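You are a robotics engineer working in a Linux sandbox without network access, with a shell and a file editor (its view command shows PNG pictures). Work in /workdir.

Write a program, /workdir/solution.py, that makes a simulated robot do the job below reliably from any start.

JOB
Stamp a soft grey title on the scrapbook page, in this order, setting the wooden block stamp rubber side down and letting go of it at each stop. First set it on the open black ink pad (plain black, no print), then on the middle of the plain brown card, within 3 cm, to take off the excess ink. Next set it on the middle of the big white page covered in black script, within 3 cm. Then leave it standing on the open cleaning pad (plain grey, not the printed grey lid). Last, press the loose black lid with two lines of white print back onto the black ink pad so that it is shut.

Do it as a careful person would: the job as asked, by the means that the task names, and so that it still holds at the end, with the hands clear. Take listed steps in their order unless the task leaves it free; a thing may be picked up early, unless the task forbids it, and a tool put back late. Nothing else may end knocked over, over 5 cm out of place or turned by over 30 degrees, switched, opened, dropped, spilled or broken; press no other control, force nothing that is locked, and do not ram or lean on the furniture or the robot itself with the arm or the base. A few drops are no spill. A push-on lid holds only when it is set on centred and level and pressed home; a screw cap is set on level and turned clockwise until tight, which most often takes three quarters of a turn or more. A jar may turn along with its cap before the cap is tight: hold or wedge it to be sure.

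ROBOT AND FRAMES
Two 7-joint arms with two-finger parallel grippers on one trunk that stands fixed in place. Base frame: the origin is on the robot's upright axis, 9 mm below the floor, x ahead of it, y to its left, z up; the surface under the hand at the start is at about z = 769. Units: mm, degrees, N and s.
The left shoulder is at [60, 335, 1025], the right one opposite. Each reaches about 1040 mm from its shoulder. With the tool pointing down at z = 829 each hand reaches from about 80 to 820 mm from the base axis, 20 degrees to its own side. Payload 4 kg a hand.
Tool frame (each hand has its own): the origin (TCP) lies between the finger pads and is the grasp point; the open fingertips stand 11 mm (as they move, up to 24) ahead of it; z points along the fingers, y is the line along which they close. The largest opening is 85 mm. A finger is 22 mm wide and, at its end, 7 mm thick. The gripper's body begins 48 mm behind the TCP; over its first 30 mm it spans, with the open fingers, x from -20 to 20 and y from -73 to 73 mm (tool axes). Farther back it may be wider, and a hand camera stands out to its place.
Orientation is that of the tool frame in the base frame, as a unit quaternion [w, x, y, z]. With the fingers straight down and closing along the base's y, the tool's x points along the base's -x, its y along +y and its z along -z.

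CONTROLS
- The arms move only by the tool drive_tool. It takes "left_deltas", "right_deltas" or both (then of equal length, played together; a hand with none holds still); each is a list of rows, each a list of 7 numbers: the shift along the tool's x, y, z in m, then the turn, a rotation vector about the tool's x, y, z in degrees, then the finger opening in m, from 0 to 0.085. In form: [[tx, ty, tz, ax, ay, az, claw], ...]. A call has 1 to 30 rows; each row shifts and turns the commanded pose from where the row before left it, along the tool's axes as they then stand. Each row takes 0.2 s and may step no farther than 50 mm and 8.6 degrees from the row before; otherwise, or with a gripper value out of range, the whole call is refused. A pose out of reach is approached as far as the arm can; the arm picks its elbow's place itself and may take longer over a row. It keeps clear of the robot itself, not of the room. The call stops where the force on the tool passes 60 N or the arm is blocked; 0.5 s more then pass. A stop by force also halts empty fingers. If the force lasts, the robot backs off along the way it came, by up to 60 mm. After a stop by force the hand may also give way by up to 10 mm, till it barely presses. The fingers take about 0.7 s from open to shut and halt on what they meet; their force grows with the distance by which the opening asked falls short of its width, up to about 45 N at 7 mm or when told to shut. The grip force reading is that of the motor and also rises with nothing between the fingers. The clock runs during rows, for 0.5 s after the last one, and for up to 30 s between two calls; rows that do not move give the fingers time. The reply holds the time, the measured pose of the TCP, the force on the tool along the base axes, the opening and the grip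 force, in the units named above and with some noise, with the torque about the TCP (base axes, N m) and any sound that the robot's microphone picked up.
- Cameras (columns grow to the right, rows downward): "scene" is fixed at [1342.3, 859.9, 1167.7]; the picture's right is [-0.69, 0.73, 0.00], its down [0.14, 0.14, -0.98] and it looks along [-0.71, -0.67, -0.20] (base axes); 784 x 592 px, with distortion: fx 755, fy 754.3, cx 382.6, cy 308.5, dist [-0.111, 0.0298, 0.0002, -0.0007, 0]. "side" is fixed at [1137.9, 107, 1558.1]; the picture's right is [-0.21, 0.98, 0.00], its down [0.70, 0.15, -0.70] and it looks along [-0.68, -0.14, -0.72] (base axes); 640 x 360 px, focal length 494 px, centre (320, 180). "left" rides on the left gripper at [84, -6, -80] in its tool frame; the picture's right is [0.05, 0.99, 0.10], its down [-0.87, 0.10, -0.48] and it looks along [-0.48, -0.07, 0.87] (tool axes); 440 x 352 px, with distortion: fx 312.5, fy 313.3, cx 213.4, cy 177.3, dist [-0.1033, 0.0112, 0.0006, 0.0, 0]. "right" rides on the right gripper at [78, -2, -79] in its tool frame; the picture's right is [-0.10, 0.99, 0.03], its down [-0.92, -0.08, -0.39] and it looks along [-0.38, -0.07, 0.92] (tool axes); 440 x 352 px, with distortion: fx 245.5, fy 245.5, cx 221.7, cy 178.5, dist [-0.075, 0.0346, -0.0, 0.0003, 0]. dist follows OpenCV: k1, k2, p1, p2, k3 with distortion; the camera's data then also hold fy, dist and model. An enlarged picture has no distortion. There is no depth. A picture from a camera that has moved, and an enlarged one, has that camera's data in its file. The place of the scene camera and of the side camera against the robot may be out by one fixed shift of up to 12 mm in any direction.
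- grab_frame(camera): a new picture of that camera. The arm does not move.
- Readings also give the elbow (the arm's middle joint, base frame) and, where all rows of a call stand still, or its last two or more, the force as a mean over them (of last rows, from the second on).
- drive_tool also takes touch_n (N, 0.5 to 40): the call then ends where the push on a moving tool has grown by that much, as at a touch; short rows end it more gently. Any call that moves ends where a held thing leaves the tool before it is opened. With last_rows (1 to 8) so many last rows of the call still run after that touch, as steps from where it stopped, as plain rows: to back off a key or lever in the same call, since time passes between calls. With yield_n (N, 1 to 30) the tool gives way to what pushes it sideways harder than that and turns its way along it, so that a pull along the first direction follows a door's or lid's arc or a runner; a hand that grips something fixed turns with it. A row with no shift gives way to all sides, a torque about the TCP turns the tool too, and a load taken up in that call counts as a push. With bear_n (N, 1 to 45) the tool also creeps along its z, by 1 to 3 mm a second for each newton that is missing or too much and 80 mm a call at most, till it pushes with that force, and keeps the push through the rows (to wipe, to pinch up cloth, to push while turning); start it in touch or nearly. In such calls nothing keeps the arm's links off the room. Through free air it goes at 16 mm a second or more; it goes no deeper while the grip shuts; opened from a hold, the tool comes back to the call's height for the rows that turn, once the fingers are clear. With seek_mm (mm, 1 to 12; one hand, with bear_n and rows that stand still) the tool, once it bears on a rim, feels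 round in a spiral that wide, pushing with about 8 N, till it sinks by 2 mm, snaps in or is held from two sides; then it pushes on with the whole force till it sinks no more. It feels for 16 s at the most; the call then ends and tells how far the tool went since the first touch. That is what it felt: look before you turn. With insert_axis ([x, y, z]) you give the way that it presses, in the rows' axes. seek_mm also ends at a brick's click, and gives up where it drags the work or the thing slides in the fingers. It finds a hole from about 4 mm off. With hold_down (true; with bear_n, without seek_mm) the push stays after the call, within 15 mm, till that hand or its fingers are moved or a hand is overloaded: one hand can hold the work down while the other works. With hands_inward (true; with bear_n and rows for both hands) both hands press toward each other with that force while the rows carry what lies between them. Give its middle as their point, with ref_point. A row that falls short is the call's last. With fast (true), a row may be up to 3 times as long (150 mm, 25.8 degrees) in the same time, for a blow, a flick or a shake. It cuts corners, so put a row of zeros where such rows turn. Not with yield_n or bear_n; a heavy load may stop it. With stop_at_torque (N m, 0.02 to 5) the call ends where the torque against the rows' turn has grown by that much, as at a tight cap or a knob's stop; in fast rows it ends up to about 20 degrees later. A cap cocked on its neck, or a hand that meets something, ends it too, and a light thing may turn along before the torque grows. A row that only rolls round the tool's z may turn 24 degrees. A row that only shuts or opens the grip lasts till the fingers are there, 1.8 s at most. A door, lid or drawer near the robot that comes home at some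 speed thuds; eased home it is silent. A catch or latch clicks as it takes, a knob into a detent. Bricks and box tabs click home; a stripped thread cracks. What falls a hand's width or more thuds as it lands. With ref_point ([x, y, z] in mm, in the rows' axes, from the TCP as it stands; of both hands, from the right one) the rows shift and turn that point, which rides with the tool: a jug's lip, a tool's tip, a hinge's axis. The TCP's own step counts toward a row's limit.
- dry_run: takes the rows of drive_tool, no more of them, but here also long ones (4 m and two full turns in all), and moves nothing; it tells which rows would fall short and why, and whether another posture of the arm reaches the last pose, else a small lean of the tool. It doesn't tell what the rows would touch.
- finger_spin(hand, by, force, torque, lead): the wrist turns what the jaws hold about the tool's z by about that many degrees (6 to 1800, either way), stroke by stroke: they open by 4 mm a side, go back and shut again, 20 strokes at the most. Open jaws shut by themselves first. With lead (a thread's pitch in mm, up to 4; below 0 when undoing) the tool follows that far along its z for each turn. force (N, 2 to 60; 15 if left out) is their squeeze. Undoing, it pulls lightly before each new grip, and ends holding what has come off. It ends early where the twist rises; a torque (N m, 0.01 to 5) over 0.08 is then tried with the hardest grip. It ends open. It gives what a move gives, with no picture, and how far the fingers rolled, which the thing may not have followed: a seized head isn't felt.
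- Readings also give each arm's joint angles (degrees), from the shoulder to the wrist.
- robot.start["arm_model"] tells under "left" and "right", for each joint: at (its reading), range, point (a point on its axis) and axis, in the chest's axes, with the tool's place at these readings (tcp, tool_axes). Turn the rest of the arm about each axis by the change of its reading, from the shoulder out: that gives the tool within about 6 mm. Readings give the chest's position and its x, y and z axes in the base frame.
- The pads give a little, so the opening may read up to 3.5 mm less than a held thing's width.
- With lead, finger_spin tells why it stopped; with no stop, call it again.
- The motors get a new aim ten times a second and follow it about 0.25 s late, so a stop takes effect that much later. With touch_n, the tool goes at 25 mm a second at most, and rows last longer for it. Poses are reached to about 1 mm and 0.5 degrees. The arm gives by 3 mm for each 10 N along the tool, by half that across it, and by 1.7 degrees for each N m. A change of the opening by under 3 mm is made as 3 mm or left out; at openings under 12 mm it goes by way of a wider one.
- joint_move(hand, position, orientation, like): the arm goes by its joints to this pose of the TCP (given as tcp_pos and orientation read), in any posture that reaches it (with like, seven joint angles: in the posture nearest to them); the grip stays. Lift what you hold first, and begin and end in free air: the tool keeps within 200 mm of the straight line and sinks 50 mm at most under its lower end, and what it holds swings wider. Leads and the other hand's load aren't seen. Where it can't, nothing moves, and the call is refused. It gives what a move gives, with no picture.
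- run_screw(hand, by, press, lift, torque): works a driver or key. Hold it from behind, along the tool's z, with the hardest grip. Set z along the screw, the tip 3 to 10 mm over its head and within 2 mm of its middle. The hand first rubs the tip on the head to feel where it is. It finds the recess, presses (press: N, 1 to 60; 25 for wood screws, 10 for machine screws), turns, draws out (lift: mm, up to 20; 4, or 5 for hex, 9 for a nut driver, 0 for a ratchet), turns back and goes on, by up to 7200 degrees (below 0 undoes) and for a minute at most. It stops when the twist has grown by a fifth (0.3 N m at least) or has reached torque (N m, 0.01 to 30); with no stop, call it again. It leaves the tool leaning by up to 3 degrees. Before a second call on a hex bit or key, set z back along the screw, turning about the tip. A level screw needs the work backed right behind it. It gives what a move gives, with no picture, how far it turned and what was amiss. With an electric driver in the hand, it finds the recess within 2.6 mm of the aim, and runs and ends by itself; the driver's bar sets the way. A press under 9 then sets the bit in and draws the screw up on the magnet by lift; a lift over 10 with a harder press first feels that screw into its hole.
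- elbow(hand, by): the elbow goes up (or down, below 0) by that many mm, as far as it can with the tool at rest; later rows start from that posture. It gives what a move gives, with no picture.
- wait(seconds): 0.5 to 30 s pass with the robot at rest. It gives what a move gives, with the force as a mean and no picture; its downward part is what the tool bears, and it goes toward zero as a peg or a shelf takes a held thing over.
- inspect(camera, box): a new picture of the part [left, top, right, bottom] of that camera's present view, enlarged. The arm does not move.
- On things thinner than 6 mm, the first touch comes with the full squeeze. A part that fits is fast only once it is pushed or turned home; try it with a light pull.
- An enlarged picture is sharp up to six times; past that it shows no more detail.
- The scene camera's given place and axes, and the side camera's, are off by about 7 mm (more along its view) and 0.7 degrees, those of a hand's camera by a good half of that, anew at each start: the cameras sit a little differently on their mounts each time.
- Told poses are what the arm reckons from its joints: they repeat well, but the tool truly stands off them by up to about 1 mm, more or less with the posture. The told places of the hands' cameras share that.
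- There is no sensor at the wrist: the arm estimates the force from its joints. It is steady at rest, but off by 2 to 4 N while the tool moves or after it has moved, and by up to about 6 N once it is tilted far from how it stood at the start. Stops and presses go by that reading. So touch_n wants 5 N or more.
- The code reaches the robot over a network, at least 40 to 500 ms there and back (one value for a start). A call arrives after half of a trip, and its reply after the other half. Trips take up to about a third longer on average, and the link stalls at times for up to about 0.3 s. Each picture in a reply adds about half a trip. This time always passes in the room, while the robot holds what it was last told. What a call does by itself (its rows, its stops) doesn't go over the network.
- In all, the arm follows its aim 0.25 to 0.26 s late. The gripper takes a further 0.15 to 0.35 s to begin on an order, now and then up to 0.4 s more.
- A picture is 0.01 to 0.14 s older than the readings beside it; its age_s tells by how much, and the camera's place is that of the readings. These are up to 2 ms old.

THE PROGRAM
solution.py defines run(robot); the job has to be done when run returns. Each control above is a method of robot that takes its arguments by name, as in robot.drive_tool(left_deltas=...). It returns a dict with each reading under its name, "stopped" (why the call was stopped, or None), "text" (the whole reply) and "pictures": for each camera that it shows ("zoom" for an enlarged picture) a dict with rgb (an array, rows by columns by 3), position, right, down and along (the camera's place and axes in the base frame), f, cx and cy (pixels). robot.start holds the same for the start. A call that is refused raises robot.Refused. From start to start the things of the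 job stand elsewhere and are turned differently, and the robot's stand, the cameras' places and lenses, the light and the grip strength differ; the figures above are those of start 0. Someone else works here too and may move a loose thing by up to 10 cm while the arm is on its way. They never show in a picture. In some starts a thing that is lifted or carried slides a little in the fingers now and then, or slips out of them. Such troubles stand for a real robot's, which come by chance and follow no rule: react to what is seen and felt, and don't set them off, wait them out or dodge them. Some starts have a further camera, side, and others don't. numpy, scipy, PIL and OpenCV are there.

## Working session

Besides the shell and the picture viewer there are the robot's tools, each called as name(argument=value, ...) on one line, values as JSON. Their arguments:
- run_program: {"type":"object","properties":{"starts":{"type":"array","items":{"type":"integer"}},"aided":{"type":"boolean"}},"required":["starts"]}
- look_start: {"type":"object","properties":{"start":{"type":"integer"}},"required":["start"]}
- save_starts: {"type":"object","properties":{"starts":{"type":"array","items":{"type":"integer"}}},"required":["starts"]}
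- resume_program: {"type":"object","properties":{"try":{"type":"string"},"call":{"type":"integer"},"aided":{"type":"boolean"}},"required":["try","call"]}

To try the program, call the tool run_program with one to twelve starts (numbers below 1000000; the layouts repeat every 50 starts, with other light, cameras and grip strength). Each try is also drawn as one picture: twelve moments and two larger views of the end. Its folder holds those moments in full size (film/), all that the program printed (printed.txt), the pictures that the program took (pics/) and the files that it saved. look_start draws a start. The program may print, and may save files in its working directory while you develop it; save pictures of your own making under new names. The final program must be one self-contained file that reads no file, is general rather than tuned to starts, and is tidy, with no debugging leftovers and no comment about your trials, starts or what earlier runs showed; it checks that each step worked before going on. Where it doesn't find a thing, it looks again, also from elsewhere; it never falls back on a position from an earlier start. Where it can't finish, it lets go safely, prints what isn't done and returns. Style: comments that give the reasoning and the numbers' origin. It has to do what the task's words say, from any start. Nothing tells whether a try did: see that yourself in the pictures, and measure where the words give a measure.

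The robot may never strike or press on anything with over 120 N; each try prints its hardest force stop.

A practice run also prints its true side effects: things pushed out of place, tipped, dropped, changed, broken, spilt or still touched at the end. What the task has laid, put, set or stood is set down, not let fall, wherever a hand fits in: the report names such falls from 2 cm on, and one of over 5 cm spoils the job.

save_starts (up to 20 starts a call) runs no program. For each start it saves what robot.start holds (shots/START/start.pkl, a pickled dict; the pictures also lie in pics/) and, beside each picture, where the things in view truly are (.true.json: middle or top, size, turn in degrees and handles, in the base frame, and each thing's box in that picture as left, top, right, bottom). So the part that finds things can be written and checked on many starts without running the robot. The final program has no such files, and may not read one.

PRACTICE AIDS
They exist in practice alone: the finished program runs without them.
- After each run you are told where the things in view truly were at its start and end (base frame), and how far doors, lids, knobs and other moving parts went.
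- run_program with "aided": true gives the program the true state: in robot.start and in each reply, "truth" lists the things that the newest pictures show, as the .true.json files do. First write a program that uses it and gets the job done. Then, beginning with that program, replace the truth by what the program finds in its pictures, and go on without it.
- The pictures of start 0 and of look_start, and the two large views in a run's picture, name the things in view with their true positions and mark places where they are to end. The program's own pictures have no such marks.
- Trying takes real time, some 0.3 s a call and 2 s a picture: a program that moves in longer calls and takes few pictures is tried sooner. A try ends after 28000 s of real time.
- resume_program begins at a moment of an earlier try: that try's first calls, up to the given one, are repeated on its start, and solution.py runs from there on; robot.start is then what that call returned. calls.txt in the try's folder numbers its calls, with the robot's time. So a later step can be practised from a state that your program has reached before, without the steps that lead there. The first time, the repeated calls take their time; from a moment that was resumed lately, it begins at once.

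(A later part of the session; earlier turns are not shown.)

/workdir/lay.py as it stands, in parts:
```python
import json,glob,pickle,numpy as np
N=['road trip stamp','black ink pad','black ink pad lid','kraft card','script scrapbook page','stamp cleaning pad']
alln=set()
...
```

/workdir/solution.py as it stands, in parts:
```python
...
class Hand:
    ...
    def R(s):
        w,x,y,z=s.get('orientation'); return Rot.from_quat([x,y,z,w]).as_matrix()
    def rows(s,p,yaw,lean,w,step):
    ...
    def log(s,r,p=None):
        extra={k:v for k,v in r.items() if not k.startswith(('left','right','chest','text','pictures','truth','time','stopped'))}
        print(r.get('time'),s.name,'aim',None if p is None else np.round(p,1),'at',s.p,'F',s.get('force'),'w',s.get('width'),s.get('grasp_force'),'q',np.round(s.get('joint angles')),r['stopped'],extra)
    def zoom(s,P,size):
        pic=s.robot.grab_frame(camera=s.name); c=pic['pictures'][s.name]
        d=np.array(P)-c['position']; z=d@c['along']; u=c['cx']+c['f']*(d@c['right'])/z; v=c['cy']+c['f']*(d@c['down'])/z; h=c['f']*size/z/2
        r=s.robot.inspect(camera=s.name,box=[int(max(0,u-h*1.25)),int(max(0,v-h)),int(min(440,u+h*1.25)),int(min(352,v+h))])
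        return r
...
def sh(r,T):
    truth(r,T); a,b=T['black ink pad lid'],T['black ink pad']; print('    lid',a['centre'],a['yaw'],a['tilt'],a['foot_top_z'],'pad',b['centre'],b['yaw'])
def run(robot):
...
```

```bash
cd /workdir; cat > exp2.py <<'E'
import numpy as np, pickle, time, cv2
from scipy.spatial.transform import Rotation as Rot
LOG=[];REC=[]
def log(*a): LOG.append(' '.join(str(x) for x in a))
def frame(yaw,lean):
    return Rot.from_euler('ZY',[yaw,-lean],degrees=True).as_matrix()@np.diag([1,-1,-1.])
def wrap(a,p=360): return (a+p/2)%p-p/2
def tip(w): return 10.5+np.sqrt(57.15**2-(w/2-5)**2)-43.1
T={}
N=dict(stamp='road trip stamp',pad='black ink pad',lid='black ink pad lid',card='kraft card',page='script scrapbook page',clean='stamp cleaning pad')
def truth(r):
    t=r.get('truth'); t=t['things'] if isinstance(t,dict) else t
    for x in t or []:
        o=T.get(x['name'])
        if o and (np.linalg.norm(np.subtract(o['centre'],x['centre']))>2.5 or abs(o.get('tilt',0)-x.get('tilt',0))>2): log('      MOVED',x['name'],o['centre'],o.get('yaw'),'->',x['centre'],x.get('yaw'),x.get('tilt'))
        T[x['name']]=x
def C(n): return np.array(T[N[n]]['centre'])
class Hand:
    def __init__(s,robot,name,st):
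        s.robot,s.name,s.st=robot,name,st
        s.side=1 if name=='left' else -1
        s.yaw=-180*s.side; s.lean=0; s.w=85
        s.sh=np.array([60,335*s.side,1025.])
        c=st['pictures'][name]; s.cp=s.R.T@(c['position']-s.p); s.ca=s.R.T@c['along']
    def get(s,k): return s.st[s.name+'_'+k]
    @property
    def p(s): return np.array(s.get('tcp_pos'))
    @property
    def R(s):
        w,x,y,z=s.get('orientation'); return Rot.from_quat([x,y,z,w]).as_matrix()
    def out(s,p): return np.degrees(np.arctan2(p[1]-s.sh[1],p[0]-s.sh[0]))
    def strain(s,p,yaw,lean):
        d=np.linalg.norm(p-309.5*frame(yaw,lean)[:,2]-s.sh); a=abs(yaw-s.out(p))
        if d>728 or d<275 or a>110: return np.inf
        return (max(0,d-680)/15)**2+(max(0,340-d)/30)**2+(a/70)**4
    def rows(s,p,yaw,lean,w,step,ease):
        p0,R0=s.p,s.R
        n=int(np.ceil(max(np.linalg.norm(p-p0)/step,np.hypot(yaw-s.yaw,lean-s.lean)/5.2,1)))
        rows=[];pp,Rp=p0,R0
        for i in range(1,n+1):
            t=i/n
            if ease: t=t*t*(3-2*t)
            q=p0+(p-p0)*t; R=frame(s.yaw+(yaw-s.yaw)*t,s.lean+(lean-s.lean)*t)
            rows.append([*(Rp.T@(q-pp)/1000),*Rot.from_matrix(Rp.T@R).as_rotvec(degrees=True),w/1000]); pp,Rp=q,R
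        return [[float(v) for v in r] for r in rows]
    def go(s,p=None,yaw=None,lean=None,w=None,step=30,**kw):
        p=s.p if p is None else np.array(p,float); yaw=s.yaw if yaw is None else yaw; lean=s.lean if lean is None else lean; w=s.w if w is None else w
        rows=s.rows(p,yaw,lean,w,step,not kw)
        for i in range(0,len(rows),30):
            r=s.robot.drive_tool(**{s.name+'_deltas':rows[i:i+30]},**kw); s.st.update(r)
            if r['stopped']: break
        s.yaw,s.lean,s.w=yaw,lean,w
        if r['stopped']:
            R=s.R; s.yaw=np.degrees(np.arctan2(R[0,1],-R[1,1])); s.lean=np.degrees(np.arctan2(R[2,0],-R[2,2]))
        extra={k:v for k,v in r.items() if not k.startswith(('left_','right_','left joints','right joints','chest','text','pictures','truth','time','stopped'))}
        log(r.get('time'),s.name,np.round(p),round(yaw),round(lean),'err',np.round(s.p-p,1),'F',s.get('force'),'w',s.get('width'),s.get('grasp_force'),'q',np.round(s.get('joint angles')).astype(int),(r['stopped'] or '')[:75],extra or '')
        truth(r)
        return r
    def shot(s,tag):
        s.robot.wait(seconds=0.5)
        r=s.robot.grab_frame(camera=s.name); truth(r); c=s.c=r['pictures'][s.name]
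        REC.append(dict(tag=tag,hand=s.name,pic=c,w=s.get('width'),p=s.p,R=s.R,T=dict(T)))
    def zoom(s,tag,P,size):
        c=s.c
        d=np.array(P)-c['position']; z=d@c['along']; u=c['cx']+c['f']*(d@c['right'])/z; v=c['cy']+c['f']*(d@c['down'])/z; h=c['f']*size/z/2
        r=s.robot.inspect(camera=s.name,box=[int(max(0,u-h*1.25)),int(max(0,v-h)),int(min(440,u+h*1.25)),int(min(352,v+h))])
        REC.append(dict(tag=tag,hand=s.name,pic=r['pictures']['zoom'],w=s.get('width'),p=s.p,R=s.R,T=dict(T)))
    def viewpose(s,P,yaw,lean,z):
        R=frame(yaw,lean); a=R@s.ca; c=R@s.cp
        return P-a*(P[2]-z-c[2])/a[2]-c
def grip_tcp(c,zb,yaw,lean,w,clear,depth):
    R=frame(yaw,lean); l=np.radians(lean)
    p=np.array([c[0],c[1],0.])-R[:,2]*(tip(w)-depth); p[2]=zb+clear+tip(w)*np.cos(l)+10*abs(np.sin(l)); return p
def plan(H,c,yaw,size,zb,c2,yaws,zb2,clear,depth,pref):
    best=(np.inf,)
    for h in H:
        for k in range(4):
            y1=wrap(yaw+90*k); w=size[1-k%2]
            for lean in range(10,62,3):
                a=h.strain(grip_tcp(c,zb+30,y1,lean,w,clear,depth),y1,lean)+((lean-18)/18)**2+pref[k%2]+(0 if h.active else 1)
                if a>best[0]: continue
                for y in yaws:
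                    y2=wrap(y+90*k); b=a+h.strain(grip_tcp(c2,zb2+30,y2,lean,w,clear,depth),y2,lean)+((y2-y1)/150)**2
                    if b<best[0]: best=(b,h,y1,y2,lean,w)
    return best
def job(robot):
    st=dict(robot.start); truth(st)
    H=[Hand(robot,'left',st),Hand(robot,'right',st)]
    z0=T['kraft card']['top_z']
    def park(h):
        h.go(h.p+[0,0,max(0,z0+130-h.p[2])]-(h.p-h.sh)*[.03,.03,0]); h.go([420,430*h.side,1020],0,15,85); h.active=False
    def vp(h,P,dy,lean,hgt):
        for k in range(20):
            yaw=h.out(P)+dy; p=h.viewpose(P,yaw,lean,z0+hgt)
            if h.strain(p,yaw,lean)<6: break
            lean+=3; dy*=.93
        return p,yaw,lean
    for h in H: h.go([420,430*h.side,1020],0,15,85)
    for h in H:
        for x,y,l in ((500,470,25),(760,470,32),(760,150,32),(500,150,25)):
            h.go([x,y*h.side,1060],0,l); h.shot('survey')
        c=C('page'); d=h.sh-c; d[2]=0; n=np.linalg.norm(d); P=c+d/n*np.clip(n-550,0,110)
        for dy,lean,hg in ((0,25,200),(-70,15,90),(0,50,100),(0,10,80),(70,15,90)):
            h.go(*vp(h,P,dy,lean,hg)); h.shot('calib')
        park(h)
    def use(h):
        for o in H:
            if o is not h and o.active: park(o)
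        h.active=True
    for tgt,hz in (('pad',12),('card',0),('page',0),('clean',12)):
      for attempt in range(3):
        s=T[N['stamp']]; zb=s['foot_top_z'][0]
        if s['tilt']>20: log('TOPPLED'); break
        yaws=[T[N[tgt]]['yaw']+a+b for a in (0,180) for b in (0,-30,30,60,-60,90)] if hz else range(0,360,15)
        b=plan(H,C('stamp'),s['yaw'],(44,24),zb,C(tgt),yaws,z0+hz,6,9,(0,2)); log('PLAN',tgt,b[0],b[1].name,b[2:])
        _,h,y1,y2,lean,w=b; use(h)
        h.go(h.viewpose(C('stamp'),y1,lean,z0+95),y1,lean,85); h.shot('pre stamp'); h.zoom('prez stamp',C('stamp'),80)
        y1+=wrap(T[N['stamp']]['yaw']-s['yaw'],180)
        g=grip_tcp(C('stamp'),zb,y1,lean,w,6,9)
        h.go(g+[0,0,35],y1,w=w+22); h.go(g,step=5,touch_n=8); h.go(w=w-8)
        h.go(g+[0,0,z0+32-zb],step=10)
        zc=h.p[2]
        if h.get('width')>w-4: h.go(h.viewpose(C(tgt),y2,lean,zc)-frame(y2,0)[:,0]*18,y2,step=20)
        h.shot('held '+tgt)
        g=grip_tcp(C(tgt),z0+hz,y2,lean,w,6,9)
        if h.get('width')>w-4: h.go([g[0],g[1],zc],step=20)
        if h.get('width')>w-4: h.go(g+[0,0,8],step=5,touch_n=6)
        if h.get('width')>w-4: h.go(g+[0,0,-10],step=1.2,touch_n=6)
        ok=h.get('width')>w-4
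        h.go(w=w+22); h.go(h.p+[0,0,40],step=10)
        if ok: break
        log('LOST'); h.go(h.viewpose(C('stamp'),h.yaw,lean,z0+95),w=85); h.shot('lost stamp'); h.zoom('lostz stamp',C('stamp'),80)
    h.go(h.viewpose(C('stamp'),h.yaw,lean,z0+95),w=85); h.shot('pre stamp'); h.zoom('prez stamp',C('stamp'),80)
    if N['lid'] not in T:
        P=C('page')+(C('page')-C('card'))*1.1+[110*np.sign(C('page')[1]-C('card')[1]),0,0]; h.go(*vp(h,P,0,25,100)); h.shot('search')
    for attempt in range(3):
        s=T[N['lid']]
        b=plan(H,C('lid'),s['yaw'],(79,55),z0-10,C('pad'),[T[N['pad']]['yaw']+a for a in (0,180)],z0,1,3,(0,0))
        if len(b)==1: log('NO LID PLAN',s,T[N['pad']]); return
        log('PLAN lid',b[0],b[1].name,b[2:]); _,h,y1,y2,lean,w=b; use(h)
        h.go(h.viewpose(C('lid'),y1,lean,z0+85),y1,lean,85); h.shot('pre lid'); h.zoom('prez lid',C('lid'),100)
        y1+=wrap(T[N['lid']]['yaw']-s['yaw'],180)
        off=frame(y1,0)[:,0]*6*np.sin(np.radians(lean))*2
        g=grip_tcp(C('lid'),z0,y1,lean,w,0,3)+off; wo=min(85,w+14)
        h.go(g+[0,0,18],y1,w=wo); h.go(g+[0,0,12]); h.go(g+[0,0,-12],step=1.2,touch_n=6)
        h.go(h.p+[0,0,3+(tip(w)-tip(wo))*np.cos(np.radians(lean))]); h.go(w=w-7); g0=h.p; rel=g0-C('lid')
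        h.go(g0+[0,0,30],step=10); zc=h.p[2]
        if h.get('width')>w-4: h.go(h.viewpose(C('pad'),y2,lean,zc)-frame(y2,0)[:,0]*(35 if w>70 else 55),y2,step=20)
        h.shot('lidheld pad'); h.zoom('heldz lid',C('lid'),85)
        g=C('pad')+Rot.from_euler('z',y2-y1,degrees=True).apply(rel); g[2]=g0[2]+8
        if h.get('width')>w-4: h.go(g+[0,0,14],y2+wrap(T[N['pad']]['yaw']-T[N['lid']]['yaw'],180),step=15); h.go(g+[0,0,10]); h.shot('lidover pad');h.zoom('heldz lid',C('lid'),85)
        if h.get('width')>w-4: h.go(g+[0,0,-8],step=1,touch_n=6)
        log('SEAT dz',h.p[2]-g0[2],T[N['lid']],T[N['pad']])
        ok=h.get('width')>w-4
        h.go(w=wo); h.go(h.p+[0,0,40],step=10)
        h.go(h.viewpose(C('lid'),h.yaw,lean,z0+85),w=85); h.shot('on lid'); h.zoom('onz lid',C('lid'),100)
        if ok: break
        log('LOST')
    c=C('pad'); yaw=h.out(c)
    for lean in range(0,50,3):
        g=grip_tcp(c,z0+16,yaw,lean,20,0,0)+frame(yaw,0)[:,0]*(9 if lean>0 else 0)
        if h.strain(g,yaw,lean)<1: break
    h.go(g+[0,0,35],yaw,lean,0); h.go(g+[0,0,8]); h.go(g+[0,0,-8],step=1,touch_n=6)
    for i in range(6):
        r=h.go(h.p+[0,0,-4],step=1)
        if r.get('heard') or r['stopped']: break
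    h.go(h.p+[0,0,60],step=10); log('END',T[N['lid']],T[N['pad']])
def run(robot):
    try: job(robot)
    except Exception as e:
        import traceback; log(traceback.format_exc())
    open('log.txt','w').write('\n'.join(LOG)+'\n'); pickle.dump(REC,open('rec.pkl','wb'))
E
cp exp2.py solution.py
```

```text
(no output)
```

run_program(starts=[1,14,26,17], aided=true)

```text
start 1: the program ran to its end; ended at 83 s after 55 calls; force stops 0; side effects: none; picture: runs/006_start1/film.png
truly, at the start (base frame, mm): road trip stamp middle [585.0, 20.0, 779.0], turned -163.0 degrees; black ink pad middle [729.0, -30.0, 772.0], turned 59.0 degrees; kraft card middle [599.0, -466.0, 766.0], its own corners [[547.0, -430.0, 766.0], [550.0, -506.0, 766.0], [651.0, -502.0, 766.0], [648.0, -426.0, 766.0]], 100% lying open; script scrapbook page middle [670.0, -248.0, 766.0], its own corners [[518.0, -95.0, 766.0], [517.0, -400.0, 766.0], [822.0, -401.0, 766.0], [823.0, -96.0, 766.0]], 100% lying open; stamp cleaning pad middle [808.0, -281.0, 772.0], turned 123.0 degrees; mint card middle [543.0, 155.0, 766.0], its own corners [[491.0, 190.0, 766.0], [494.0, 114.0, 766.0], [596.0, 119.0, 766.0], [592.0, 195.0, 766.0]], 100% lying open; paper burnisher middle [565.0, 69.0, 769.0], turned 2.0 degrees; glue stick cap middle [641.0, 309.0, 845.0], turned -114.0 degrees; ink dauber middle [495.0, 320.0, 794.0], turned -90.0 degrees; glue stick middle [641.0, 309.0, 806.0], turned -114.0 degrees; pink dotted paper middle [707.0, 172.0, 767.0], its own corners [[623.0, 241.0, 767.0], [638.0, 89.0, 767.0], [790.0, 104.0, 767.0], [775.0, 256.0, 767.0]], 100% lying open; green sprig paper middle [713.0, 180.0, 766.0], its own corners [[636.0, 256.0, 766.0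], [637.0, 103.0, 766.0], [790.0, 105.0, 766.0], [788.0, 257.0, 766.0]], 100% lying open; yellow check paper middle [719.0, 188.0, 766.0], its own corners [[649.0, 270.0, 766.0], [637.0, 118.0, 766.0], [789.0, 106.0, 766.0], [801.0, 258.0, 766.0]], 100% lying open; embossing crank middle [723.0, 345.0, 889.0], turned to 0.0 degrees (shut 0.0, open 1440.0); embossing folder's lid middle [611.0, 443.0, 804.0], turned to -0.0 degrees (shut 0.0, open 110.0); embossing folder middle [614.0, 444.0, 799.0], slid to 0.0 (shut 0.0, open 200.0)
truly, at the end (base frame, mm): road trip stamp middle [585.0, 20.0, 779.0], turned -163.0 degrees; black ink pad middle [729.0, -30.0, 772.0], turned 59.0 degrees; kraft card middle [599.0, -466.0, 766.0], its own corners [[547.0, -430.0, 766.0], [550.0, -506.0, 766.0], [651.0, -502.0, 766.0], [648.0, -426.0, 766.0]], 100% lying open; script scrapbook page middle [670.0, -248.0, 766.0], its own corners [[518.0, -95.0, 766.0], [517.0, -400.0, 766.0], [822.0, -401.0, 766.0], [823.0, -96.0, 766.0]], 100% lying open; stamp cleaning pad middle [808.0, -281.0, 772.0], turned 123.0 degrees; ink dauber middle [495.0, 320.0, 794.0], turned -90.0 degrees; embossing folder's lid middle [611.0, 443.0, 804.0], turned to -0.0 degrees (shut 0.0, open 110.0); long white offcut middle [419.0, -561.0, 764.0], its own corners [[411.0, -482.0, 764.0], [419.0, -640.0, 764.0], [428.0, -639.0, 764.0], [420.0, -482.0, 764.0]], 100% lying open; embossing folder middle [614.0, 444.0, 799.0], slid to 0.0 (shut 0.0, open 200.0); glue stick cap middle [641.0, 309.0, 845.0], turned -114.0 degrees; short white offcut middle [348.0, -544.0, 702.0], its own corners [[371.0, -506.0, 702.0], [320.0, -580.0, 702.0], [325.0, -583.0, 702.0], [376.0, -509.0, 702.0]], 100% lying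 open; glue stick middle [641.0, 309.0, 806.0], turned -114.0 degrees; embossing crank middle [723.0, 345.0, 889.0], turned to 0.0 degrees (shut 0.0, open 1440.0); scrap bin middle [359.0, -596.0, 731.0], turned -90.0 degrees; narrow paper strip middle [544.0, -620.0, 778.0], its own corners [[496.0, -607.0, 777.0], [494.0, -616.0, 777.0], [593.0, -634.0, 779.0], [594.0, -625.0, 779.0]], 100% lying open; sage flowered scrap middle [508.0, -632.0, 777.0], its own corners [[492.0, -615.0, 777.0], [489.0, -647.0, 777.0], [525.0, -650.0, 778.0], [528.0, -618.0, 778.0]], 100% lying open
truly, parts that move: embossing crank turns from 0 (shut) to 1440 (open) degrees: 0 at the start, 0 to 0 on the way, 0 at the end; embossing folder's lid turns from 0 (shut) to 110 (open) degrees: -0 at the start, -0 to -0 on the way, -0 at the end; embossing folder slides from 0 (shut) to 200 (open) mm: 0 at the start, 0 to 0 on the way, 0 at the end; paper pad's cover turns from 0 (shut) to 180 (open) degrees: -0 at the start, -0 to -0 on the way, -0 at the end

start 14: the program ran to its end; ended at 259 s after 165 calls; force stops 0; side effects: page was pushed out of place; picture: runs/006_start14/film.png
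truly, at the start (base frame, mm): road trip stamp middle [917.0, -16.0, 782.0], turned 71.0 degrees; black ink pad middle [778.0, 40.0, 775.0], turned -149.0 degrees; kraft card middle [929.0, 458.0, 769.0], its own corners [[979.0, 419.0, 769.0], [981.0, 495.0, 769.0], [879.0, 498.0, 769.0], [878.0, 421.0, 769.0]], 100% lying open; script scrapbook page middle [844.0, 246.0, 769.0], its own corners [[986.0, 83.0, 769.0], [1006.0, 387.0, 769.0], [702.0, 408.0, 769.0], [682.0, 104.0, 769.0]], 100% lying open; stamp cleaning pad middle [417.0, 96.0, 775.0], turned -51.0 degrees; stamp cleaning pad lid middle [479.0, 218.0, 773.0], turned 37.0 degrees; teal ink pad lid middle [559.0, 119.0, 780.0], turned 86.0 degrees; teal ink pad middle [559.0, 119.0, 775.0], turned 86.0 degrees; paper pad's cover middle [590.0, -154.0, 775.0], turned to -0.0 degrees (shut 0.0, open 180.0); stylus middle [488.0, 341.0, 773.0], turned 51.0 degrees; teal dotted pad sheet middle [589.0, -154.0, 773.0], its own corners [[659.0, -235.0, 773.0], [670.0, -83.0, 773.0], [520.0, -72.0, 773.0], [509.0, -224.0, 774.0]], 100% lying open; blue check pad sheet middle [589.0, -154.0, 772.0], its own corners [[659.0, -235.0, 772.0], [670.0, -83.0, 772.0], [520.0, -72.0, 773.0], [509.0, -224.0, 773.0]], 100% lying open; paper pad middle [588.0, -153.0, 772.0], turned 86.0 degrees; yellow leaf pad sheet middle [589.0, -154.0, 772.0], its own corners [[659.0, -235.0, 772.0], [670.0, -83.0, 772.0], [520.0, -72.0, 772.0], [509.0, -224.0, 772.0]], 100% lying open; brown sprig pad sheet middle [589.0, -154.0, 772.0], its own corners [[659.0, -235.0, 772.0], [670.0, -83.0, 772.0], [520.0, -72.0, 772.0], [509.0, -224.0, 772.0]], 100% lying open; coral striped pad sheet middle [589.0, -154.0, 771.0], its own corners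 [[659.0, -235.0, 771.0], [670.0, -83.0, 771.0], [520.0, -72.0, 771.0], [509.0, -224.0, 771.0]], 100% lying open
truly, at the end (base frame, mm): road trip stamp middle [417.0, 95.0, 794.0], turned 69.0 degrees; black ink pad middle [778.0, 40.0, 775.0], turned -149.0 degrees; kraft card middle [935.0, 496.0, 769.0], its own corners [[982.0, 453.0, 769.0], [989.0, 529.0, 769.0], [887.0, 538.0, 769.0], [881.0, 462.0, 769.0]], 100% lying open; script scrapbook page middle [846.0, 312.0, 769.0], its own corners [[984.0, 146.0, 769.0], [1012.0, 450.0, 769.0], [708.0, 478.0, 769.0], [681.0, 174.0, 769.0]], 100% lying open; stamp cleaning pad middle [417.0, 96.0, 775.0], turned -51.0 degrees; black ink pad lid middle [778.0, 40.0, 780.0], turned 31.0 degrees; pink dotted paper middle [780.0, -171.0, 770.0], its own corners [[859.0, -245.0, 770.0], [854.0, -93.0, 770.0], [702.0, -98.0, 770.0], [707.0, -250.0, 770.0]], 100% lying open; green sprig paper middle [774.0, -179.0, 770.0], its own corners [[846.0, -259.0, 770.0], [854.0, -107.0, 770.0], [702.0, -99.0, 770.0], [693.0, -251.0, 770.0]], 100% lying open; paper burnisher middle [964.0, -87.0, 772.0], turned -177.0 degrees; yellow check paper middle [767.0, -187.0, 769.0], its own corners [[832.0, -273.0, 769.0], [853.0, -122.0, 769.0], [703.0, -100.0, 769.0], [681.0, -251.0, 769.0]], 100% lying open; teal ink pad lid middle [559.0, 119.0, 780.0], turned 86.0 degrees; teal ink pad middle [559.0, 119.0, 775.0], turned 86.0 degrees; punch lever middle [493.0, -316.0, 806.0], turned to -0.0 degrees (shut 0.0, open 12.0); mint card middle [944.0, -164.0, 769.0], its own corners [[994.0, -203.0, 769.0], [996.0, -127.0, 769.0], [894.0, -125.0, 769.0], [893.0, -201.0, 769.0]], 100% lying open; tag punch middle [498.0, -322.0, 784.0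], turned 39.0 degrees; paper pad's cover middle [590.0, -154.0, 775.0], turned to -0.0 degrees (shut 0.0, open 180.0)
truly, parts that move: paper pad's cover turns from 0 (shut) to 180 (open) degrees: -0 at the start, -0 to -0 on the way, -0 at the end; punch lever turns from 0 (shut) to 12 (open) degrees: -0 at the start, -0 to -0 on the way, -0 at the end; embossing crank turns from 0 (shut) to 1440 (open) degrees: 0 at the start, 0 to 0 on the way, 0 at the end; embossing folder's lid turns from 0 (shut) to 110 (open) degrees: -0 at the start, -0 to -0 on the way, -0 at the end; embossing folder slides from 0 (shut) to 200 (open) mm: 0 at the start, 0 to 0 on the way, 0 at the end; album cover turns from 0 (shut) to 180 (open) degrees: -0 at the start, -0 to -0 on the way, -0 at the end

start 26: the program ran to its end; ended at 94 s after 55 calls; force stops 0; side effects: none; picture: runs/006_start26/film.png
truly, at the start (base frame, mm): road trip stamp middle [648.0, -17.0, 781.0], turned 117.0 degrees; black ink pad middle [647.0, 63.0, 774.0], turned 34.0 degrees; kraft card middle [556.0, -427.0, 768.0], its own corners [[502.0, -394.0, 768.0], [509.0, -469.0, 768.0], [610.0, -460.0, 768.0], [603.0, -384.0, 768.0]], 100% lying open; script scrapbook page middle [616.0, -205.0, 768.0], its own corners [[456.0, -61.0, 768.0], [471.0, -365.0, 768.0], [776.0, -350.0, 768.0], [760.0, -45.0, 768.0]], 100% lying open; stamp cleaning pad middle [993.0, -278.0, 774.0], turned 117.0 degrees; glue stick cap middle [464.0, 384.0, 848.0], turned -43.0 degrees; embossing crank middle [699.0, 411.0, 891.0], turned to 0.0 degrees (shut 0.0, open 1440.0); glue stick middle [464.0, 384.0, 808.0], turned -43.0 degrees; green sprig paper middle [636.0, 225.0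, 769.0], its own corners [[555.0, 296.0, 769.0], [565.0, 144.0, 768.0], [717.0, 153.0, 769.0], [707.0, 306.0, 769.0]], 100% lying open; pink dotted paper middle [630.0, 216.0, 769.0], its own corners [[544.0, 280.0, 769.0], [566.0, 130.0, 769.0], [717.0, 152.0, 769.0], [694.0, 303.0, 769.0]], 100% lying open; yellow check paper middle [642.0, 233.0, 768.0], its own corners [[567.0, 311.0, 768.0], [564.0, 159.0, 768.0], [716.0, 155.0, 768.0], [720.0, 307.0, 768.0]], 100% lying open; ink dauber middle [411.0, 353.0, 796.0], turned -87.0 degrees; mint card middle [469.0, 190.0, 768.0], its own corners [[414.0, 223.0, 768.0], [422.0, 147.0, 768.0], [523.0, 157.0, 768.0], [515.0, 233.0, 768.0]], 100% lying open; blank gift tag middle [736.0, 367.0, 768.0], its own corners [[763.0, 391.0, 768.0], [695.0, 388.0, 768.0], [697.0, 343.0, 768.0], [765.0, 346.0, 768.0]], 100% lying open; embossing folder's lid middle [595.0, 519.0, 806.0], turned to -0.0 degrees (shut 0.0, open 110.0); embossing folder middle [598.0, 519.0, 801.0], slid to 0.0 (shut 0.0, open 200.0)
truly, at the end (base frame, mm): road trip stamp middle [648.0, -17.0, 781.0], turned 117.0 degrees; black ink pad middle [647.0, 63.0, 774.0], turned 34.0 degrees; kraft card middle [556.0, -427.0, 768.0], its own corners [[502.0, -394.0, 768.0], [509.0, -469.0, 768.0], [610.0, -460.0, 768.0], [603.0, -384.0, 768.0]], 100% lying open; script scrapbook page middle [616.0, -205.0, 768.0], its own corners [[456.0, -61.0, 768.0], [471.0, -365.0, 768.0], [776.0, -350.0, 768.0], [760.0, -45.0, 768.0]], 100% lying open; stamp cleaning pad middle [993.0, -278.0, 774.0], turned 117.0 degrees; glue stick cap middle [464.0, 384.0, 848.0], turned -43.0 degrees; glue stick middle [464.0, 384.0, 808.0], turned -43.0 degrees; ink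 dauber middle [411.0, 353.0, 796.0], turned -87.0 degrees; embossing folder's lid middle [595.0, 519.0, 806.0], turned to -0.0 degrees (shut 0.0, open 110.0); embossing folder middle [598.0, 519.0, 801.0], slid to 0.0 (shut 0.0, open 200.0); embossing crank middle [699.0, 411.0, 891.0], turned to 0.0 degrees (shut 0.0, open 1440.0); long white offcut middle [382.0, -531.0, 766.0], its own corners [[369.0, -452.0, 766.0], [385.0, -610.0, 766.0], [394.0, -609.0, 766.0], [378.0, -452.0, 766.0]], 100% lying open; short white offcut middle [309.0, -518.0, 704.0], its own corners [[330.0, -478.0, 704.0], [283.0, -555.0, 704.0], [288.0, -558.0, 704.0], [336.0, -481.0, 704.0]], 100% lying open; paper burnisher middle [462.0, 94.0, 771.0], turned 10.0 degrees; mint card middle [469.0, 190.0, 768.0], its own corners [[414.0, 223.0, 768.0], [422.0, 147.0, 768.0], [523.0, 157.0, 768.0], [515.0, 233.0, 768.0]], 100% lying open; embossing machine middle [701.0, 517.0, 825.0], turned -91.0 degrees
truly, parts that move: embossing crank turns from 0 (shut) to 1440 (open) degrees: 0 at the start, 0 to 0 on the way, 0 at the end; embossing folder's lid turns from 0 (shut) to 110 (open) degrees: -0 at the start, -0 to -0 on the way, -0 at the end; embossing folder slides from 0 (shut) to 200 (open) mm: 0 at the start, 0 to 0 on the way, 0 at the end; punch lever turns from 0 (shut) to 12 (open) degrees: -0 at the start, -0 to -0 on the way, -0 at the end; paper pad's cover turns from 0 (shut) to 180 (open) degrees: -0 at the start, -0 to -0 on the way, -0 at the end

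start 17: the program ran to its end; ended at 101 s after 55 calls; force stops 0; side effects: none; picture: runs/006_start17/film.png
truly, at the start (base frame, mm): road trip stamp middle [440.0, -38.0, 772.0], turned -153.0 degrees; black ink pad middle [563.0, 14.0, 765.0], turned 64.0 degrees; kraft card middle [464.0, -462.0, 759.0], its own corners [[411.0, -427.0, 759.0], [416.0, -503.0, 759.0], [517.0, -496.0, 759.0], [512.0, -420.0, 759.0]], 100% lying open; script scrapbook page middle [531.0, -242.0, 759.0], its own corners [[376.0, -92.0, 759.0], [381.0, -397.0, 759.0], [686.0, -392.0, 759.0], [681.0, -88.0, 759.0]], 100% lying open; stamp cleaning pad middle [909.0, -98.0, 765.0], turned -172.0 degrees; embossing crank middle [570.0, 353.0, 882.0], turned to 0.0 degrees (shut 0.0, open 1440.0); glue stick cap middle [422.0, 327.0, 839.0], turned -136.0 degrees; glue stick middle [422.0, 327.0, 800.0], turned -136.0 degrees; pink dotted paper middle [561.0, 178.0, 760.0], its own corners [[476.0, 245.0, 760.0], [494.0, 94.0, 760.0], [645.0, 111.0, 760.0], [628.0, 263.0, 760.0]], 100% lying open; green sprig paper middle [567.0, 187.0, 760.0], its own corners [[488.0, 261.0, 760.0], [493.0, 108.0, 760.0], [645.0, 112.0, 760.0], [641.0, 265.0, 760.0]], 100% lying open; yellow check paper middle [573.0, 195.0, 759.0], its own corners [[501.0, 275.0, 759.0], [492.0, 123.0, 759.0], [644.0, 114.0, 759.0], [653.0, 266.0, 759.0]], 100% lying open; mint card middle [398.0, 158.0, 759.0], its own corners [[345.0, 193.0, 759.0], [350.0, 117.0, 759.0], [451.0, 123.0, 759.0], [446.0, 199.0, 759.0]], 100% lying open; ink dauber middle [346.0, 322.0, 787.0], turned -89.0 degrees; paper burnisher middle [393.0, 54.0, 762.0], turned 33.0 degrees; embossing folder's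 lid middle [462.0, 456.0, 797.0], turned to -0.0 degrees (shut 0.0, open 110.0); blank gift tag middle [671.0, 326.0, 759.0], its own corners [[700.0, 348.0, 759.0], [631.0, 348.0, 759.0], [631.0, 303.0, 759.0], [700.0, 303.0, 759.0]], 100% lying open
truly, at the end (base frame, mm): road trip stamp middle [440.0, -38.0, 772.0], turned -153.0 degrees; black ink pad middle [563.0, 14.0, 765.0], turned 64.0 degrees; kraft card middle [464.0, -462.0, 759.0], its own corners [[411.0, -427.0, 759.0], [416.0, -503.0, 759.0], [517.0, -496.0, 759.0], [512.0, -420.0, 759.0]], 100% lying open; script scrapbook page middle [531.0, -242.0, 759.0], its own corners [[376.0, -92.0, 759.0], [381.0, -397.0, 759.0], [686.0, -392.0, 759.0], [681.0, -88.0, 759.0]], 100% lying open; stamp cleaning pad middle [909.0, -98.0, 765.0], turned -172.0 degrees; glue stick cap middle [422.0, 327.0, 839.0], turned -136.0 degrees; embossing crank middle [570.0, 353.0, 882.0], turned to 0.0 degrees (shut 0.0, open 1440.0); embossing folder's lid middle [462.0, 456.0, 797.0], turned to -0.0 degrees (shut 0.0, open 110.0); embossing folder middle [465.0, 457.0, 792.0], slid to 0.0 (shut 0.0, open 200.0); glue stick middle [422.0, 327.0, 800.0], turned -136.0 degrees; ink dauber middle [346.0, 322.0, 787.0], turned -89.0 degrees; embossing machine middle [568.0, 459.0, 816.0], turned -89.0 degrees; long white offcut middle [286.0, -559.0, 758.0], its own corners [[276.0, -481.0, 758.0], [287.0, -639.0, 758.0], [296.0, -638.0, 758.0], [285.0, -480.0, 758.0]], 100% lying open; paper burnisher middle [393.0, 54.0, 762.0], turned 33.0 degrees; yellow honeycomb tag middle [449.0, -611.0, 773.0], its own corners [[446.0, -594.0, 772.0], [439.0, -627.0, 774.0], [456.0, -629.0, 774.0], [456.0, -594.0, 772.0]],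 100% lying open; narrow paper strip middle [412.0, -617.0, 772.0], its own corners [[363.0, -604.0, 771.0], [362.0, -613.0, 771.0], [461.0, -629.0, 773.0], [462.0, -621.0, 773.0]], 100% lying open
truly, parts that move: embossing crank turns from 0 (shut) to 1440 (open) degrees: 0 at the start, 0 to 0 on the way, 0 at the end; embossing folder's lid turns from 0 (shut) to 110 (open) degrees: -0 at the start, -0 to -0 on the way, -0 at the end; embossing folder slides from 0 (shut) to 200 (open) mm: 0 at the start, 0 to 0 on the way, 0 at the end; punch lever turns from 0 (shut) to 12 (open) degrees: -0 at the start, -0 to -0 on the way, -0 at the end; paper pad's cover turns from 0 (shut) to 180 (open) degrees: -0 at the start, -0 to -0 on the way, -0 at the end
```

```bash
cd /workdir; for s in 1 26 17; do tail -3 runs/006_start$s/log.txt | cut -c1-200; done; grep -n 'PLAN\|LOST\|SEAT\|heard\|page\|card' runs/006_start14/log.txt | cut -c1-200; grep -B3 -A1 'MOVED script' runs/006_start14/log.txt | cut -c1-200
```

```text
Refused: row 1 steps farther than a row can; nothing moved

Refused: row 1 steps farther than a row can; nothing moved

Refused: row 1 steps farther than a row can; nothing moved

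25:PLAN pad 6.018530005362273 left (-19.0, -29.0, 49, 44)
42:PLAN card 3.4337653726194524 left (-30.0, 0.0, 37, 44)
60:      MOVED kraft card [929.0, 458.0, 769.0] None -> [931.0, 463.0, 769.0] None None
69:PLAN page 3.370577322562464 left (-1.0, 0.0, 37, 44)
84:      MOVED kraft card [930.0, 462.0, 769.0] None -> [931.0, 471.0, 769.0] None None
85:      MOVED script scrapbook page [844.0, 246.0, 769.0] None -> [845.0, 286.0, 769.0] None None
87:      MOVED kraft card [931.0, 471.0, 769.0] None -> [931.0, 477.0, 769.0] None None
88:      MOVED script scrapbook page [845.0, 286.0, 769.0] None -> [845.0, 292.0, 769.0] None None
90:PLAN clean 2.190762333248481 left (-1.0, -21.0, 22, 44)
95:      MOVED kraft card [931.0, 477.0, 769.0] None -> [933.0, 483.0, 769.0] None None
96:      MOVED script scrapbook page [845.0, 292.0, 769.0] None -> [846.0, 299.0, 769.0] None None
99:      MOVED kraft card [933.0, 483.0, 769.0] None -> [935.0, 496.0, 769.0] None None
100:      MOVED script scrapbook page [846.0, 299.0, 769.0] None -> [846.0, 312.0, 769.0] None None
112:PLAN lid 0.3759935407430671 left (-4.0, -59.0, 25, 79)
129:SEAT dz 12.300000000000068 {'name': 'black ink pad lid', 'centre': [778.0, 39.0, 785.0], 'size': [79.0, 55.0, 8.0], 'yaw': 31.0, 'tilt': 0, 'foot_top_z': [781.0, 789.0]} {'name': 'black ink pad', 
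141:256.9 left [780.  39. 809.] -23 18 err [ 0.5 -0.4  2.8] F [-4.1, 0.9, 21.0] w 0.0 33.3 q [ 28  66  20  44 -22  55  10]  {'heard': 'snap'}
176.6 left [836. 246. 789.] 0 37 err [0.2 0.4 9.4] F [-0.2, -1.1, 2.2] w 43.9 41.8 q [ 18  59  21  73 -41  16  24] stopped in row 14 (left hand): the force on the tool changed by as much as  
      MOVED road trip stamp [844.0, 246.0, 791.0] 90.0 -> [845.0, 246.0, 782.0] 89.0 1
      MOVED kraft card [930.0, 462.0, 769.0] None -> [931.0, 471.0, 769.0] None None
      MOVED script scrapbook page [844.0, 246.0, 769.0] None -> [845.0, 286.0, 769.0] None None
177.9 left [836. 246. 798.] 0 37 err [ 0.2  0.5 -0.5] F [-0.9, -0.5, 1.5] w 65.7 0.1 q [ 18  59  21  73 -41  16  24]  
      MOVED kraft card [931.0, 471.0, 769.0] None -> [931.0, 477.0, 769.0] None None
      MOVED script scrapbook page [845.0, 286.0, 769.0] None -> [845.0, 292.0, 769.0] None None
179.6 left [837. 247. 838.] 0 37 err [ 0.3 -0.6  0.6] F [-2.5, 0.7, 1.0] w 65.7 0.0 q [ 20  56  25  73 -39  20  21]  
--
187.8 left [840. 247. 799.] -1 22 err [-1.2 -0.4 -0.9] F [-0.9, 1.2, 2.0] w 66.4 0.2 q [ 17  65  28  50 -31  48   9]  
189.1 left [839. 247. 798.] -1 22 err [ 0.9 -0.3  1.7] F [-0.1, 0.1, 3.0] w 43.9 28.2 q [ 17  66  28  49 -31  49   8]  
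      MOVED kraft card [931.0, 477.0, 769.0] None -> [933.0, 483.0, 769.0] None None
      MOVED script scrapbook page [845.0, 292.0, 769.0] None -> [846.0, 299.0, 769.0] None None
190.9 left [840. 247. 831.] -1 22 err [-0.9  0.6 -1.6] F [-1.1, -0.3, 0.8] w 43.9 41.7 q [ 17  64  29  48 -30  51   8]  
      MOVED road trip stamp [845.0, 247.0, 782.0] 89.0 -> [845.0, 248.0, 812.0] 89.0 0
      MOVED kraft card [933.0, 483.0, 769.0] None -> [935.0, 496.0, 769.0] None None
      MOVED script scrapbook page [846.0, 299.0, 769.0] None -> [846.0, 312.0, 769.0] None None
196.8 left [354. 120. 830.] -21 22 err [ 1.3 -1.6 -0.1] F [0.2, 0.3, 2.6] w 43.9 42.1 q [ 54  22  16 141 -35  -3  15]  
```

```bash
cd /workdir; for s in 1 17; do head -26 runs/006_start$s/log.txt | sed -e 's/F \[[^]]*\] w [^q]*//' | cut -c1-170; done
```

```text
8.2 left [ 420.  430. 1020.] 0 15 err [ 0.4 -0.5 -0.5] q [-18   1   2 112  -7  52  24]  
16.3 right [ 420. -430. 1020.] 0 15 err [-0.4  1.   0.4] q [-42   2 -23 112  -5  53  22]  
17.7 left [ 500.  470. 1060.] 0 25 err [0.7 1.2 0.7] q [-21   6   4 103 -14  49  32]  
21.4 left [ 760.  470. 1060.] 0 32 err [-0.4 -0.3 -0.5] q [-13  35   4  63 -13  52  21]  
25.4 left [ 760.  150. 1060.] 0 32 err [-0.8 -0.2 -1.3] q [ 25  37  13  61   1  52 -17]  
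29.0 left [ 500.  150. 1060.] 0 25 err [-0.5  1.7  0.1] q [ 42   8  14 102  13  49 -35]  
33.0 left [ 568. -128.  966.] -44 25 err [ 0.9 -0.6 -0.3] q [40 38 -3 72  2 45  1]  
37.5 left [ 609. -143.  856.] -109 18 err [-0.1 -0.  -0.3] q [ 27  68 -26  32   6  77  71]  
42.0 left [528. -97. 866.] -44 50 err [-0.2  0.3 -0.3] q [ 22  43 -28 116 -24 -29  36]  
45.9 left [ 578. -150.  846.] -44 10 err [ 0.6 -0.1  0.5] q [ 52  58  24  52 -24  64  13]  
50.5 left [ 561. -177.  856.] 26 15 err [-0.5  0.1  0. ] q [ 62  67  44  35 -26  80 -67]  
52.7 left [ 545. -162.  896.] 26 15 err [-0.8 -0.7 -0.5] q [ 66  62  46  42 -26  79 -64]  
57.5 left [ 420.  430. 1020.] 0 15 err [0.8 0.4 1.2] q [ 41   0  62 113  -7  53  24]  
59.0 right [ 500. -470. 1060.] 0 25 err [ 0.5 -0.9  0.4] q [-44   7 -21 103 -10  48  28]  
62.7 right [ 760. -470. 1060.] 0 32 err [-0.4  1.1 -0.6] q [-24  37 -18  63   6  50  10]  
66.7 right [ 760. -150. 1060.] 0 32 err [-0.5 -0.1  0.1] q [ 15  37  -8  60  19  54 -27]  
70.3 right [ 500. -150. 1060.] 0 25 err [-0.2  0.4 -0.6] q [ 22   8 -10 101  18  50 -40]  
73.3 right [ 569. -279.  966.] 8 25 err [ 0.3 -0.3 -1. ] q [ -4  18 -10 108   4  30   0]  
78.0 right [ 586. -242.  856.] -62 15 err [-0.5  0.1  1.1] q [ 29  40  18  89   5  49 -80]  
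81.8 right [ 151. -355.  866.] 8 98 err [267.2  70.4  -6.2] q [  92   52   72  145   39   -6 -113]  {'right hand out of reach, approached as far as the arm can': 'row 9 (
Traceback (most recent call last):
  File "solution.py", line 169, in run
    try: job(robot)
         ~~~^^^^^^^
  File "solution.py", line 104, in job
    h.go(*vp(h,P,dy,lean,hg)); h.shot('calib')
8.6 left [ 420.  430. 1020.] 0 15 err [-0.2 -0.2  0.3] q [-43   2 -24 112  -6  52  22]  
17.4 right [ 420. -430. 1020.] 0 15 err [-0.2  0.8  0.3] q [-24   2  -5 112  -6  53  23]  
19.1 left [ 500.  470. 1060.] 0 25 err [-0.2  0.2 -0.6] q [-44   7 -22 102  -9  48  27]  
23.8 left [ 760.  470. 1060.] 0 32 err [ 0.4 -1.1  0.8] q [-24  37 -19  62   7  51   9]  
      MOVED black paper pennant [399.0, -634.0, 773.0] None -> [416.0, -638.0, 774.0] None None
      MOVED black paper pennant [416.0, -638.0, 774.0] None -> [399.0, -634.0, 773.0] None None
      MOVED black paper pennant [399.0, -634.0, 773.0] None -> [416.0, -638.0, 774.0] None None
28.8 left [ 760.  150. 1060.] 0 32 err [ 0.6  0.7 -0.9] q [ 14  38  -9  60  20  54 -27]  
33.3 left [ 500.  150. 1060.] 0 25 err [-0.6 -0.2  1.2] q [ 21   8 -11 100  19  51 -40]  
      MOVED black paper pennant [416.0, -638.0, 774.0] None -> [399.0, -634.0, 773.0] None None
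38.2 left [ 444. -155.  959.] -51 25 err [ 0.2 -0.6  0.3] q [ 35  33 -27  87  25  40 -20]  
      MOVED black paper pennant [399.0, -634.0, 773.0] None -> [416.0, -638.0, 774.0] None None
      MOVED black paper pennant [416.0, -638.0, 774.0] None -> [399.0, -634.0, 773.0] None None
      MOVED black paper pennant [399.0, -634.0, 773.0] None -> [416.0, -638.0, 774.0] None None
43.8 left [ 457. -148.  849.] -121 15 err [-0.2 -0.6 -0.4] q [ 21  60 -50  67  31  62  56]  
      MOVED black paper pennant [416.0, -638.0, 774.0] None -> [399.0, -634.0, 773.0] None None
      MOVED black paper pennant [399.0, -634.0, 773.0] None -> [416.0, -638.0, 774.0] None None
      MOVED black paper pennant [416.0, -638.0, 774.0] None -> [399.0, -634.0, 773.0] None None
      MOVED black paper pennant [399.0, -634.0, 773.0] None -> [416.0, -638.0, 774.0] None None
49.9 left [ 412. -111.  859.] -51 50 err [1.5 0.8 0.8] q [ 44  37  -9 129  -7 -36  10]  
      MOVED black paper pennant [416.0, -638.0, 774.0] None -> [399.0, -634.0, 773.0] None None
      MOVED black paper pennant [399.0, -634.0, 773.0] None -> [416.0, -638.0, 774.0] None None
      MOVED black paper pennant [416.0, -638.0, 774.0] None -> [399.0, -634.0, 773.0] None None
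      MOVED black paper pennant [399.0, -634.0, 773.0] None -> [416.0, -638.0, 774.0] None None
54.6 left [ 455. -160.  839.] -51 10 err [-0.5  0.1 -0.1] q [55 47  8 75 -8 48  5]  
      MOVED black paper pennant [416.0, -638.0, 774.0] None -> [399.0, -634.0, 773.0] None None
```

```bash
cd /workdir; grep -B2 '176.6' runs/006_start14/calls.txt; sed -n '78,84p' runs/006_start14/log.txt | cut -c1-150; python3 - <<'E'
s=open('exp2.py').read()
a=s.index('def job(robot)'); b=s.index('def run(robot)')
s=s[:a]+'''def job(robot):
    st=dict(robot.start); st['pictures']=robot.grab_frame(camera='left')['pictures']; truth(st)
    h=Hand(robot,'left',st); h.yaw=0;h.lean=37;h.w=36
    def sh(t): log('  ##',t,h.p,h.get('force'),'page',C('page'),'stamp',C('stamp'),T[N['stamp']]['tilt'])
    def wait(t): r=robot.wait(seconds=t); st.update(r); truth(r); sh('wait')
    wait(1)
    h.go(h.p+[0,0,-6],step=2); sh('d')
    for i in range(5):
        h.go(h.p+[0,0,-.7],step=1); sh('d'); wait(2)
    h.go(w=60); sh('open'); wait(2)
    h.go(w=41); sh('close'); wait(2)
    h.go(w=60); sh('open'); wait(1)
    h.go(w=36); sh('close'); wait(1)
    for i in range(3):
        h.go(h.p+[0,0,-1],step=1); sh('d'); wait(2)
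    h.go(h.p+[0,0,10],step=5); sh('up')
'''+s[b:]
open('solution.py','w').write(s)
E
```

```text
106 171.3 s drive_tool
107 173.0 s drive_tool
108 176.6 s drive_tool
171.3 left [836. 246. 830.] 0 37 err [-0.2  0.1 -0.8] F [-1.2, -1.0, 1.9] w 43.9 41.9 q [ 20  57  25  73 -41  20  21]  
      MOVED road trip stamp [766.0, 246.0, 816.0] 89.0 -> [844.0, 246.0, 814.0] 90.0 0
173.0 left [836. 246. 807.] 0 37 err [-0.7  0.3  0. ] F [-0.9, -0.3, 1.8] w 43.9 41.6 q [ 20  58  24  73 -41  18  22]  
      MOVED road trip stamp [844.0, 246.0, 814.0] 90.0 -> [844.0, 246.0, 791.0] 90.0 0
176.6 left [836. 246. 789.] 0 37 err [0.2 0.4 9.4] F [-0.2, -1.1, 2.2] w 43.9 41.8 q [ 18  59  21  73 -41  16  24] stopped in row 14 (left hand): the 
      MOVED road trip stamp [844.0, 246.0, 791.0] 90.0 -> [845.0, 246.0, 782.0] 89.0 1
      MOVED kraft card [930.0, 462.0, 769.0] None -> [931.0, 471.0, 769.0] None None
```

resume_program(try="006_start14", call=107, aided=true)

```text
start 14: the program ran to its end; ended at 222 s after 28 calls; force stops 0; side effects: stamp trip is still touched; picture: runs/007_start14/film.png
truly, at the start (base frame, mm): road trip stamp middle [917.0, -16.0, 782.0], turned 71.0 degrees; black ink pad middle [778.0, 40.0, 775.0], turned -149.0 degrees; kraft card middle [929.0, 458.0, 769.0], its own corners [[979.0, 419.0, 769.0], [981.0, 495.0, 769.0], [879.0, 498.0, 769.0], [878.0, 421.0, 769.0]], 100% lying open; script scrapbook page middle [844.0, 246.0, 769.0], its own corners [[986.0, 83.0, 769.0], [1006.0, 387.0, 769.0], [702.0, 408.0, 769.0], [682.0, 104.0, 769.0]], 100% lying open; stamp cleaning pad middle [417.0, 96.0, 775.0], turned -51.0 degrees; stamp cleaning pad lid middle [479.0, 218.0, 773.0], turned 37.0 degrees; teal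 ink pad lid middle [559.0, 119.0, 780.0], turned 86.0 degrees; teal ink pad middle [559.0, 119.0, 775.0], turned 86.0 degrees; paper pad's cover middle [590.0, -154.0, 775.0], turned to -0.0 degrees (shut 0.0, open 180.0); stylus middle [488.0, 341.0, 773.0], turned 51.0 degrees; teal dotted pad sheet middle [589.0, -154.0, 773.0], its own corners [[659.0, -235.0, 773.0], [670.0, -83.0, 773.0], [520.0, -72.0, 773.0], [509.0, -224.0, 774.0]], 100% lying open; blue check pad sheet middle [589.0, -154.0, 772.0], its own corners [[659.0, -235.0, 772.0], [670.0, -83.0, 772.0], [520.0, -72.0, 773.0], [509.0, -224.0, 773.0]], 100% lying open; paper pad middle [588.0, -153.0, 772.0], turned 86.0 degrees; yellow leaf pad sheet middle [589.0, -154.0, 772.0], its own corners [[659.0, -235.0, 772.0], [670.0, -83.0, 772.0], [520.0, -72.0, 772.0], [509.0, -224.0, 772.0]], 100% lying open; brown sprig pad sheet middle [589.0, -154.0, 772.0], its own corners [[659.0, -235.0, 772.0], [670.0, -83.0, 772.0], [520.0, -72.0, 772.0], [509.0, -224.0, 772.0]], 100% lying open; coral striped pad sheet middle [589.0, -154.0, 771.0], its own corners [[659.0, -235.0, 771.0], [670.0, -83.0, 771.0], [520.0, -72.0, 771.0], [509.0, -224.0, 771.0]], 100% lying open
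truly, at the end (base frame, mm): road trip stamp middle [845.0, 246.0, 790.0], turned 90.0 degrees; black ink pad middle [778.0, 40.0, 775.0], turned -149.0 degrees; kraft card middle [930.0, 462.0, 769.0], its own corners [[978.0, 421.0, 769.0], [984.0, 497.0, 769.0], [883.0, 504.0, 769.0], [877.0, 428.0, 769.0]], 100% lying open; script scrapbook page middle [844.0, 238.0, 769.0], its own corners [[986.0, 76.0, 769.0], [1006.0, 380.0, 769.0], [702.0, 400.0, 769.0], [682.0, 95.0, 769.0]], 100% lying open; stamp cleaning pad middle [417.0, 96.0, 775.0], turned -51.0 degrees; journaling pen middle [622.0, 357.0, 773.0], turned 93.0 degrees; punch lever middle [493.0, -316.0, 806.0], turned to -0.0 degrees (shut 0.0, open 12.0); tag punch middle [498.0, -322.0, 784.0], turned 39.0 degrees; black ink pad lid middle [667.0, 16.0, 773.0], turned 86.0 degrees; teal ink pad lid middle [559.0, 119.0, 780.0], turned 86.0 degrees; teal ink pad middle [559.0, 119.0, 775.0], turned 86.0 degrees; pencil middle [563.0, 381.0, 772.0], turned 81.0 degrees; coffee mug middle [780.0, 553.0, 816.0], turned 82.0 degrees; eraser middle [620.0, 519.0, 775.0], turned 93.0 degrees; paper burnisher middle [964.0, -87.0, 772.0], turned -177.0 degrees; stamp cleaning pad lid middle [479.0, 218.0, 773.0], turned 37.0 degrees
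truly, parts that move: paper pad's cover turns from 0 (shut) to 180 (open) degrees: -0 at the start, -0 to -0 on the way, -0 at the end; punch lever turns from 0 (shut) to 12 (open) degrees: -0 at the start, -0 to -0 on the way, -0 at the end; embossing crank turns from 0 (shut) to 1440 (open) degrees: 0 at the start, 0 to 0 on the way, 0 at the end; embossing folder's lid turns from 0 (shut) to 110 (open) degrees: -0 at the start, -0 to -0 on the way, -0 at the end; embossing folder slides from 0 (shut) to 200 (open) mm: 0 at the start, 0 to 0 on the way, 0 at the end; album cover turns from 0 (shut) to 180 (open) degrees: -0 at the start, -0 to -0 on the way, -0 at the end
```

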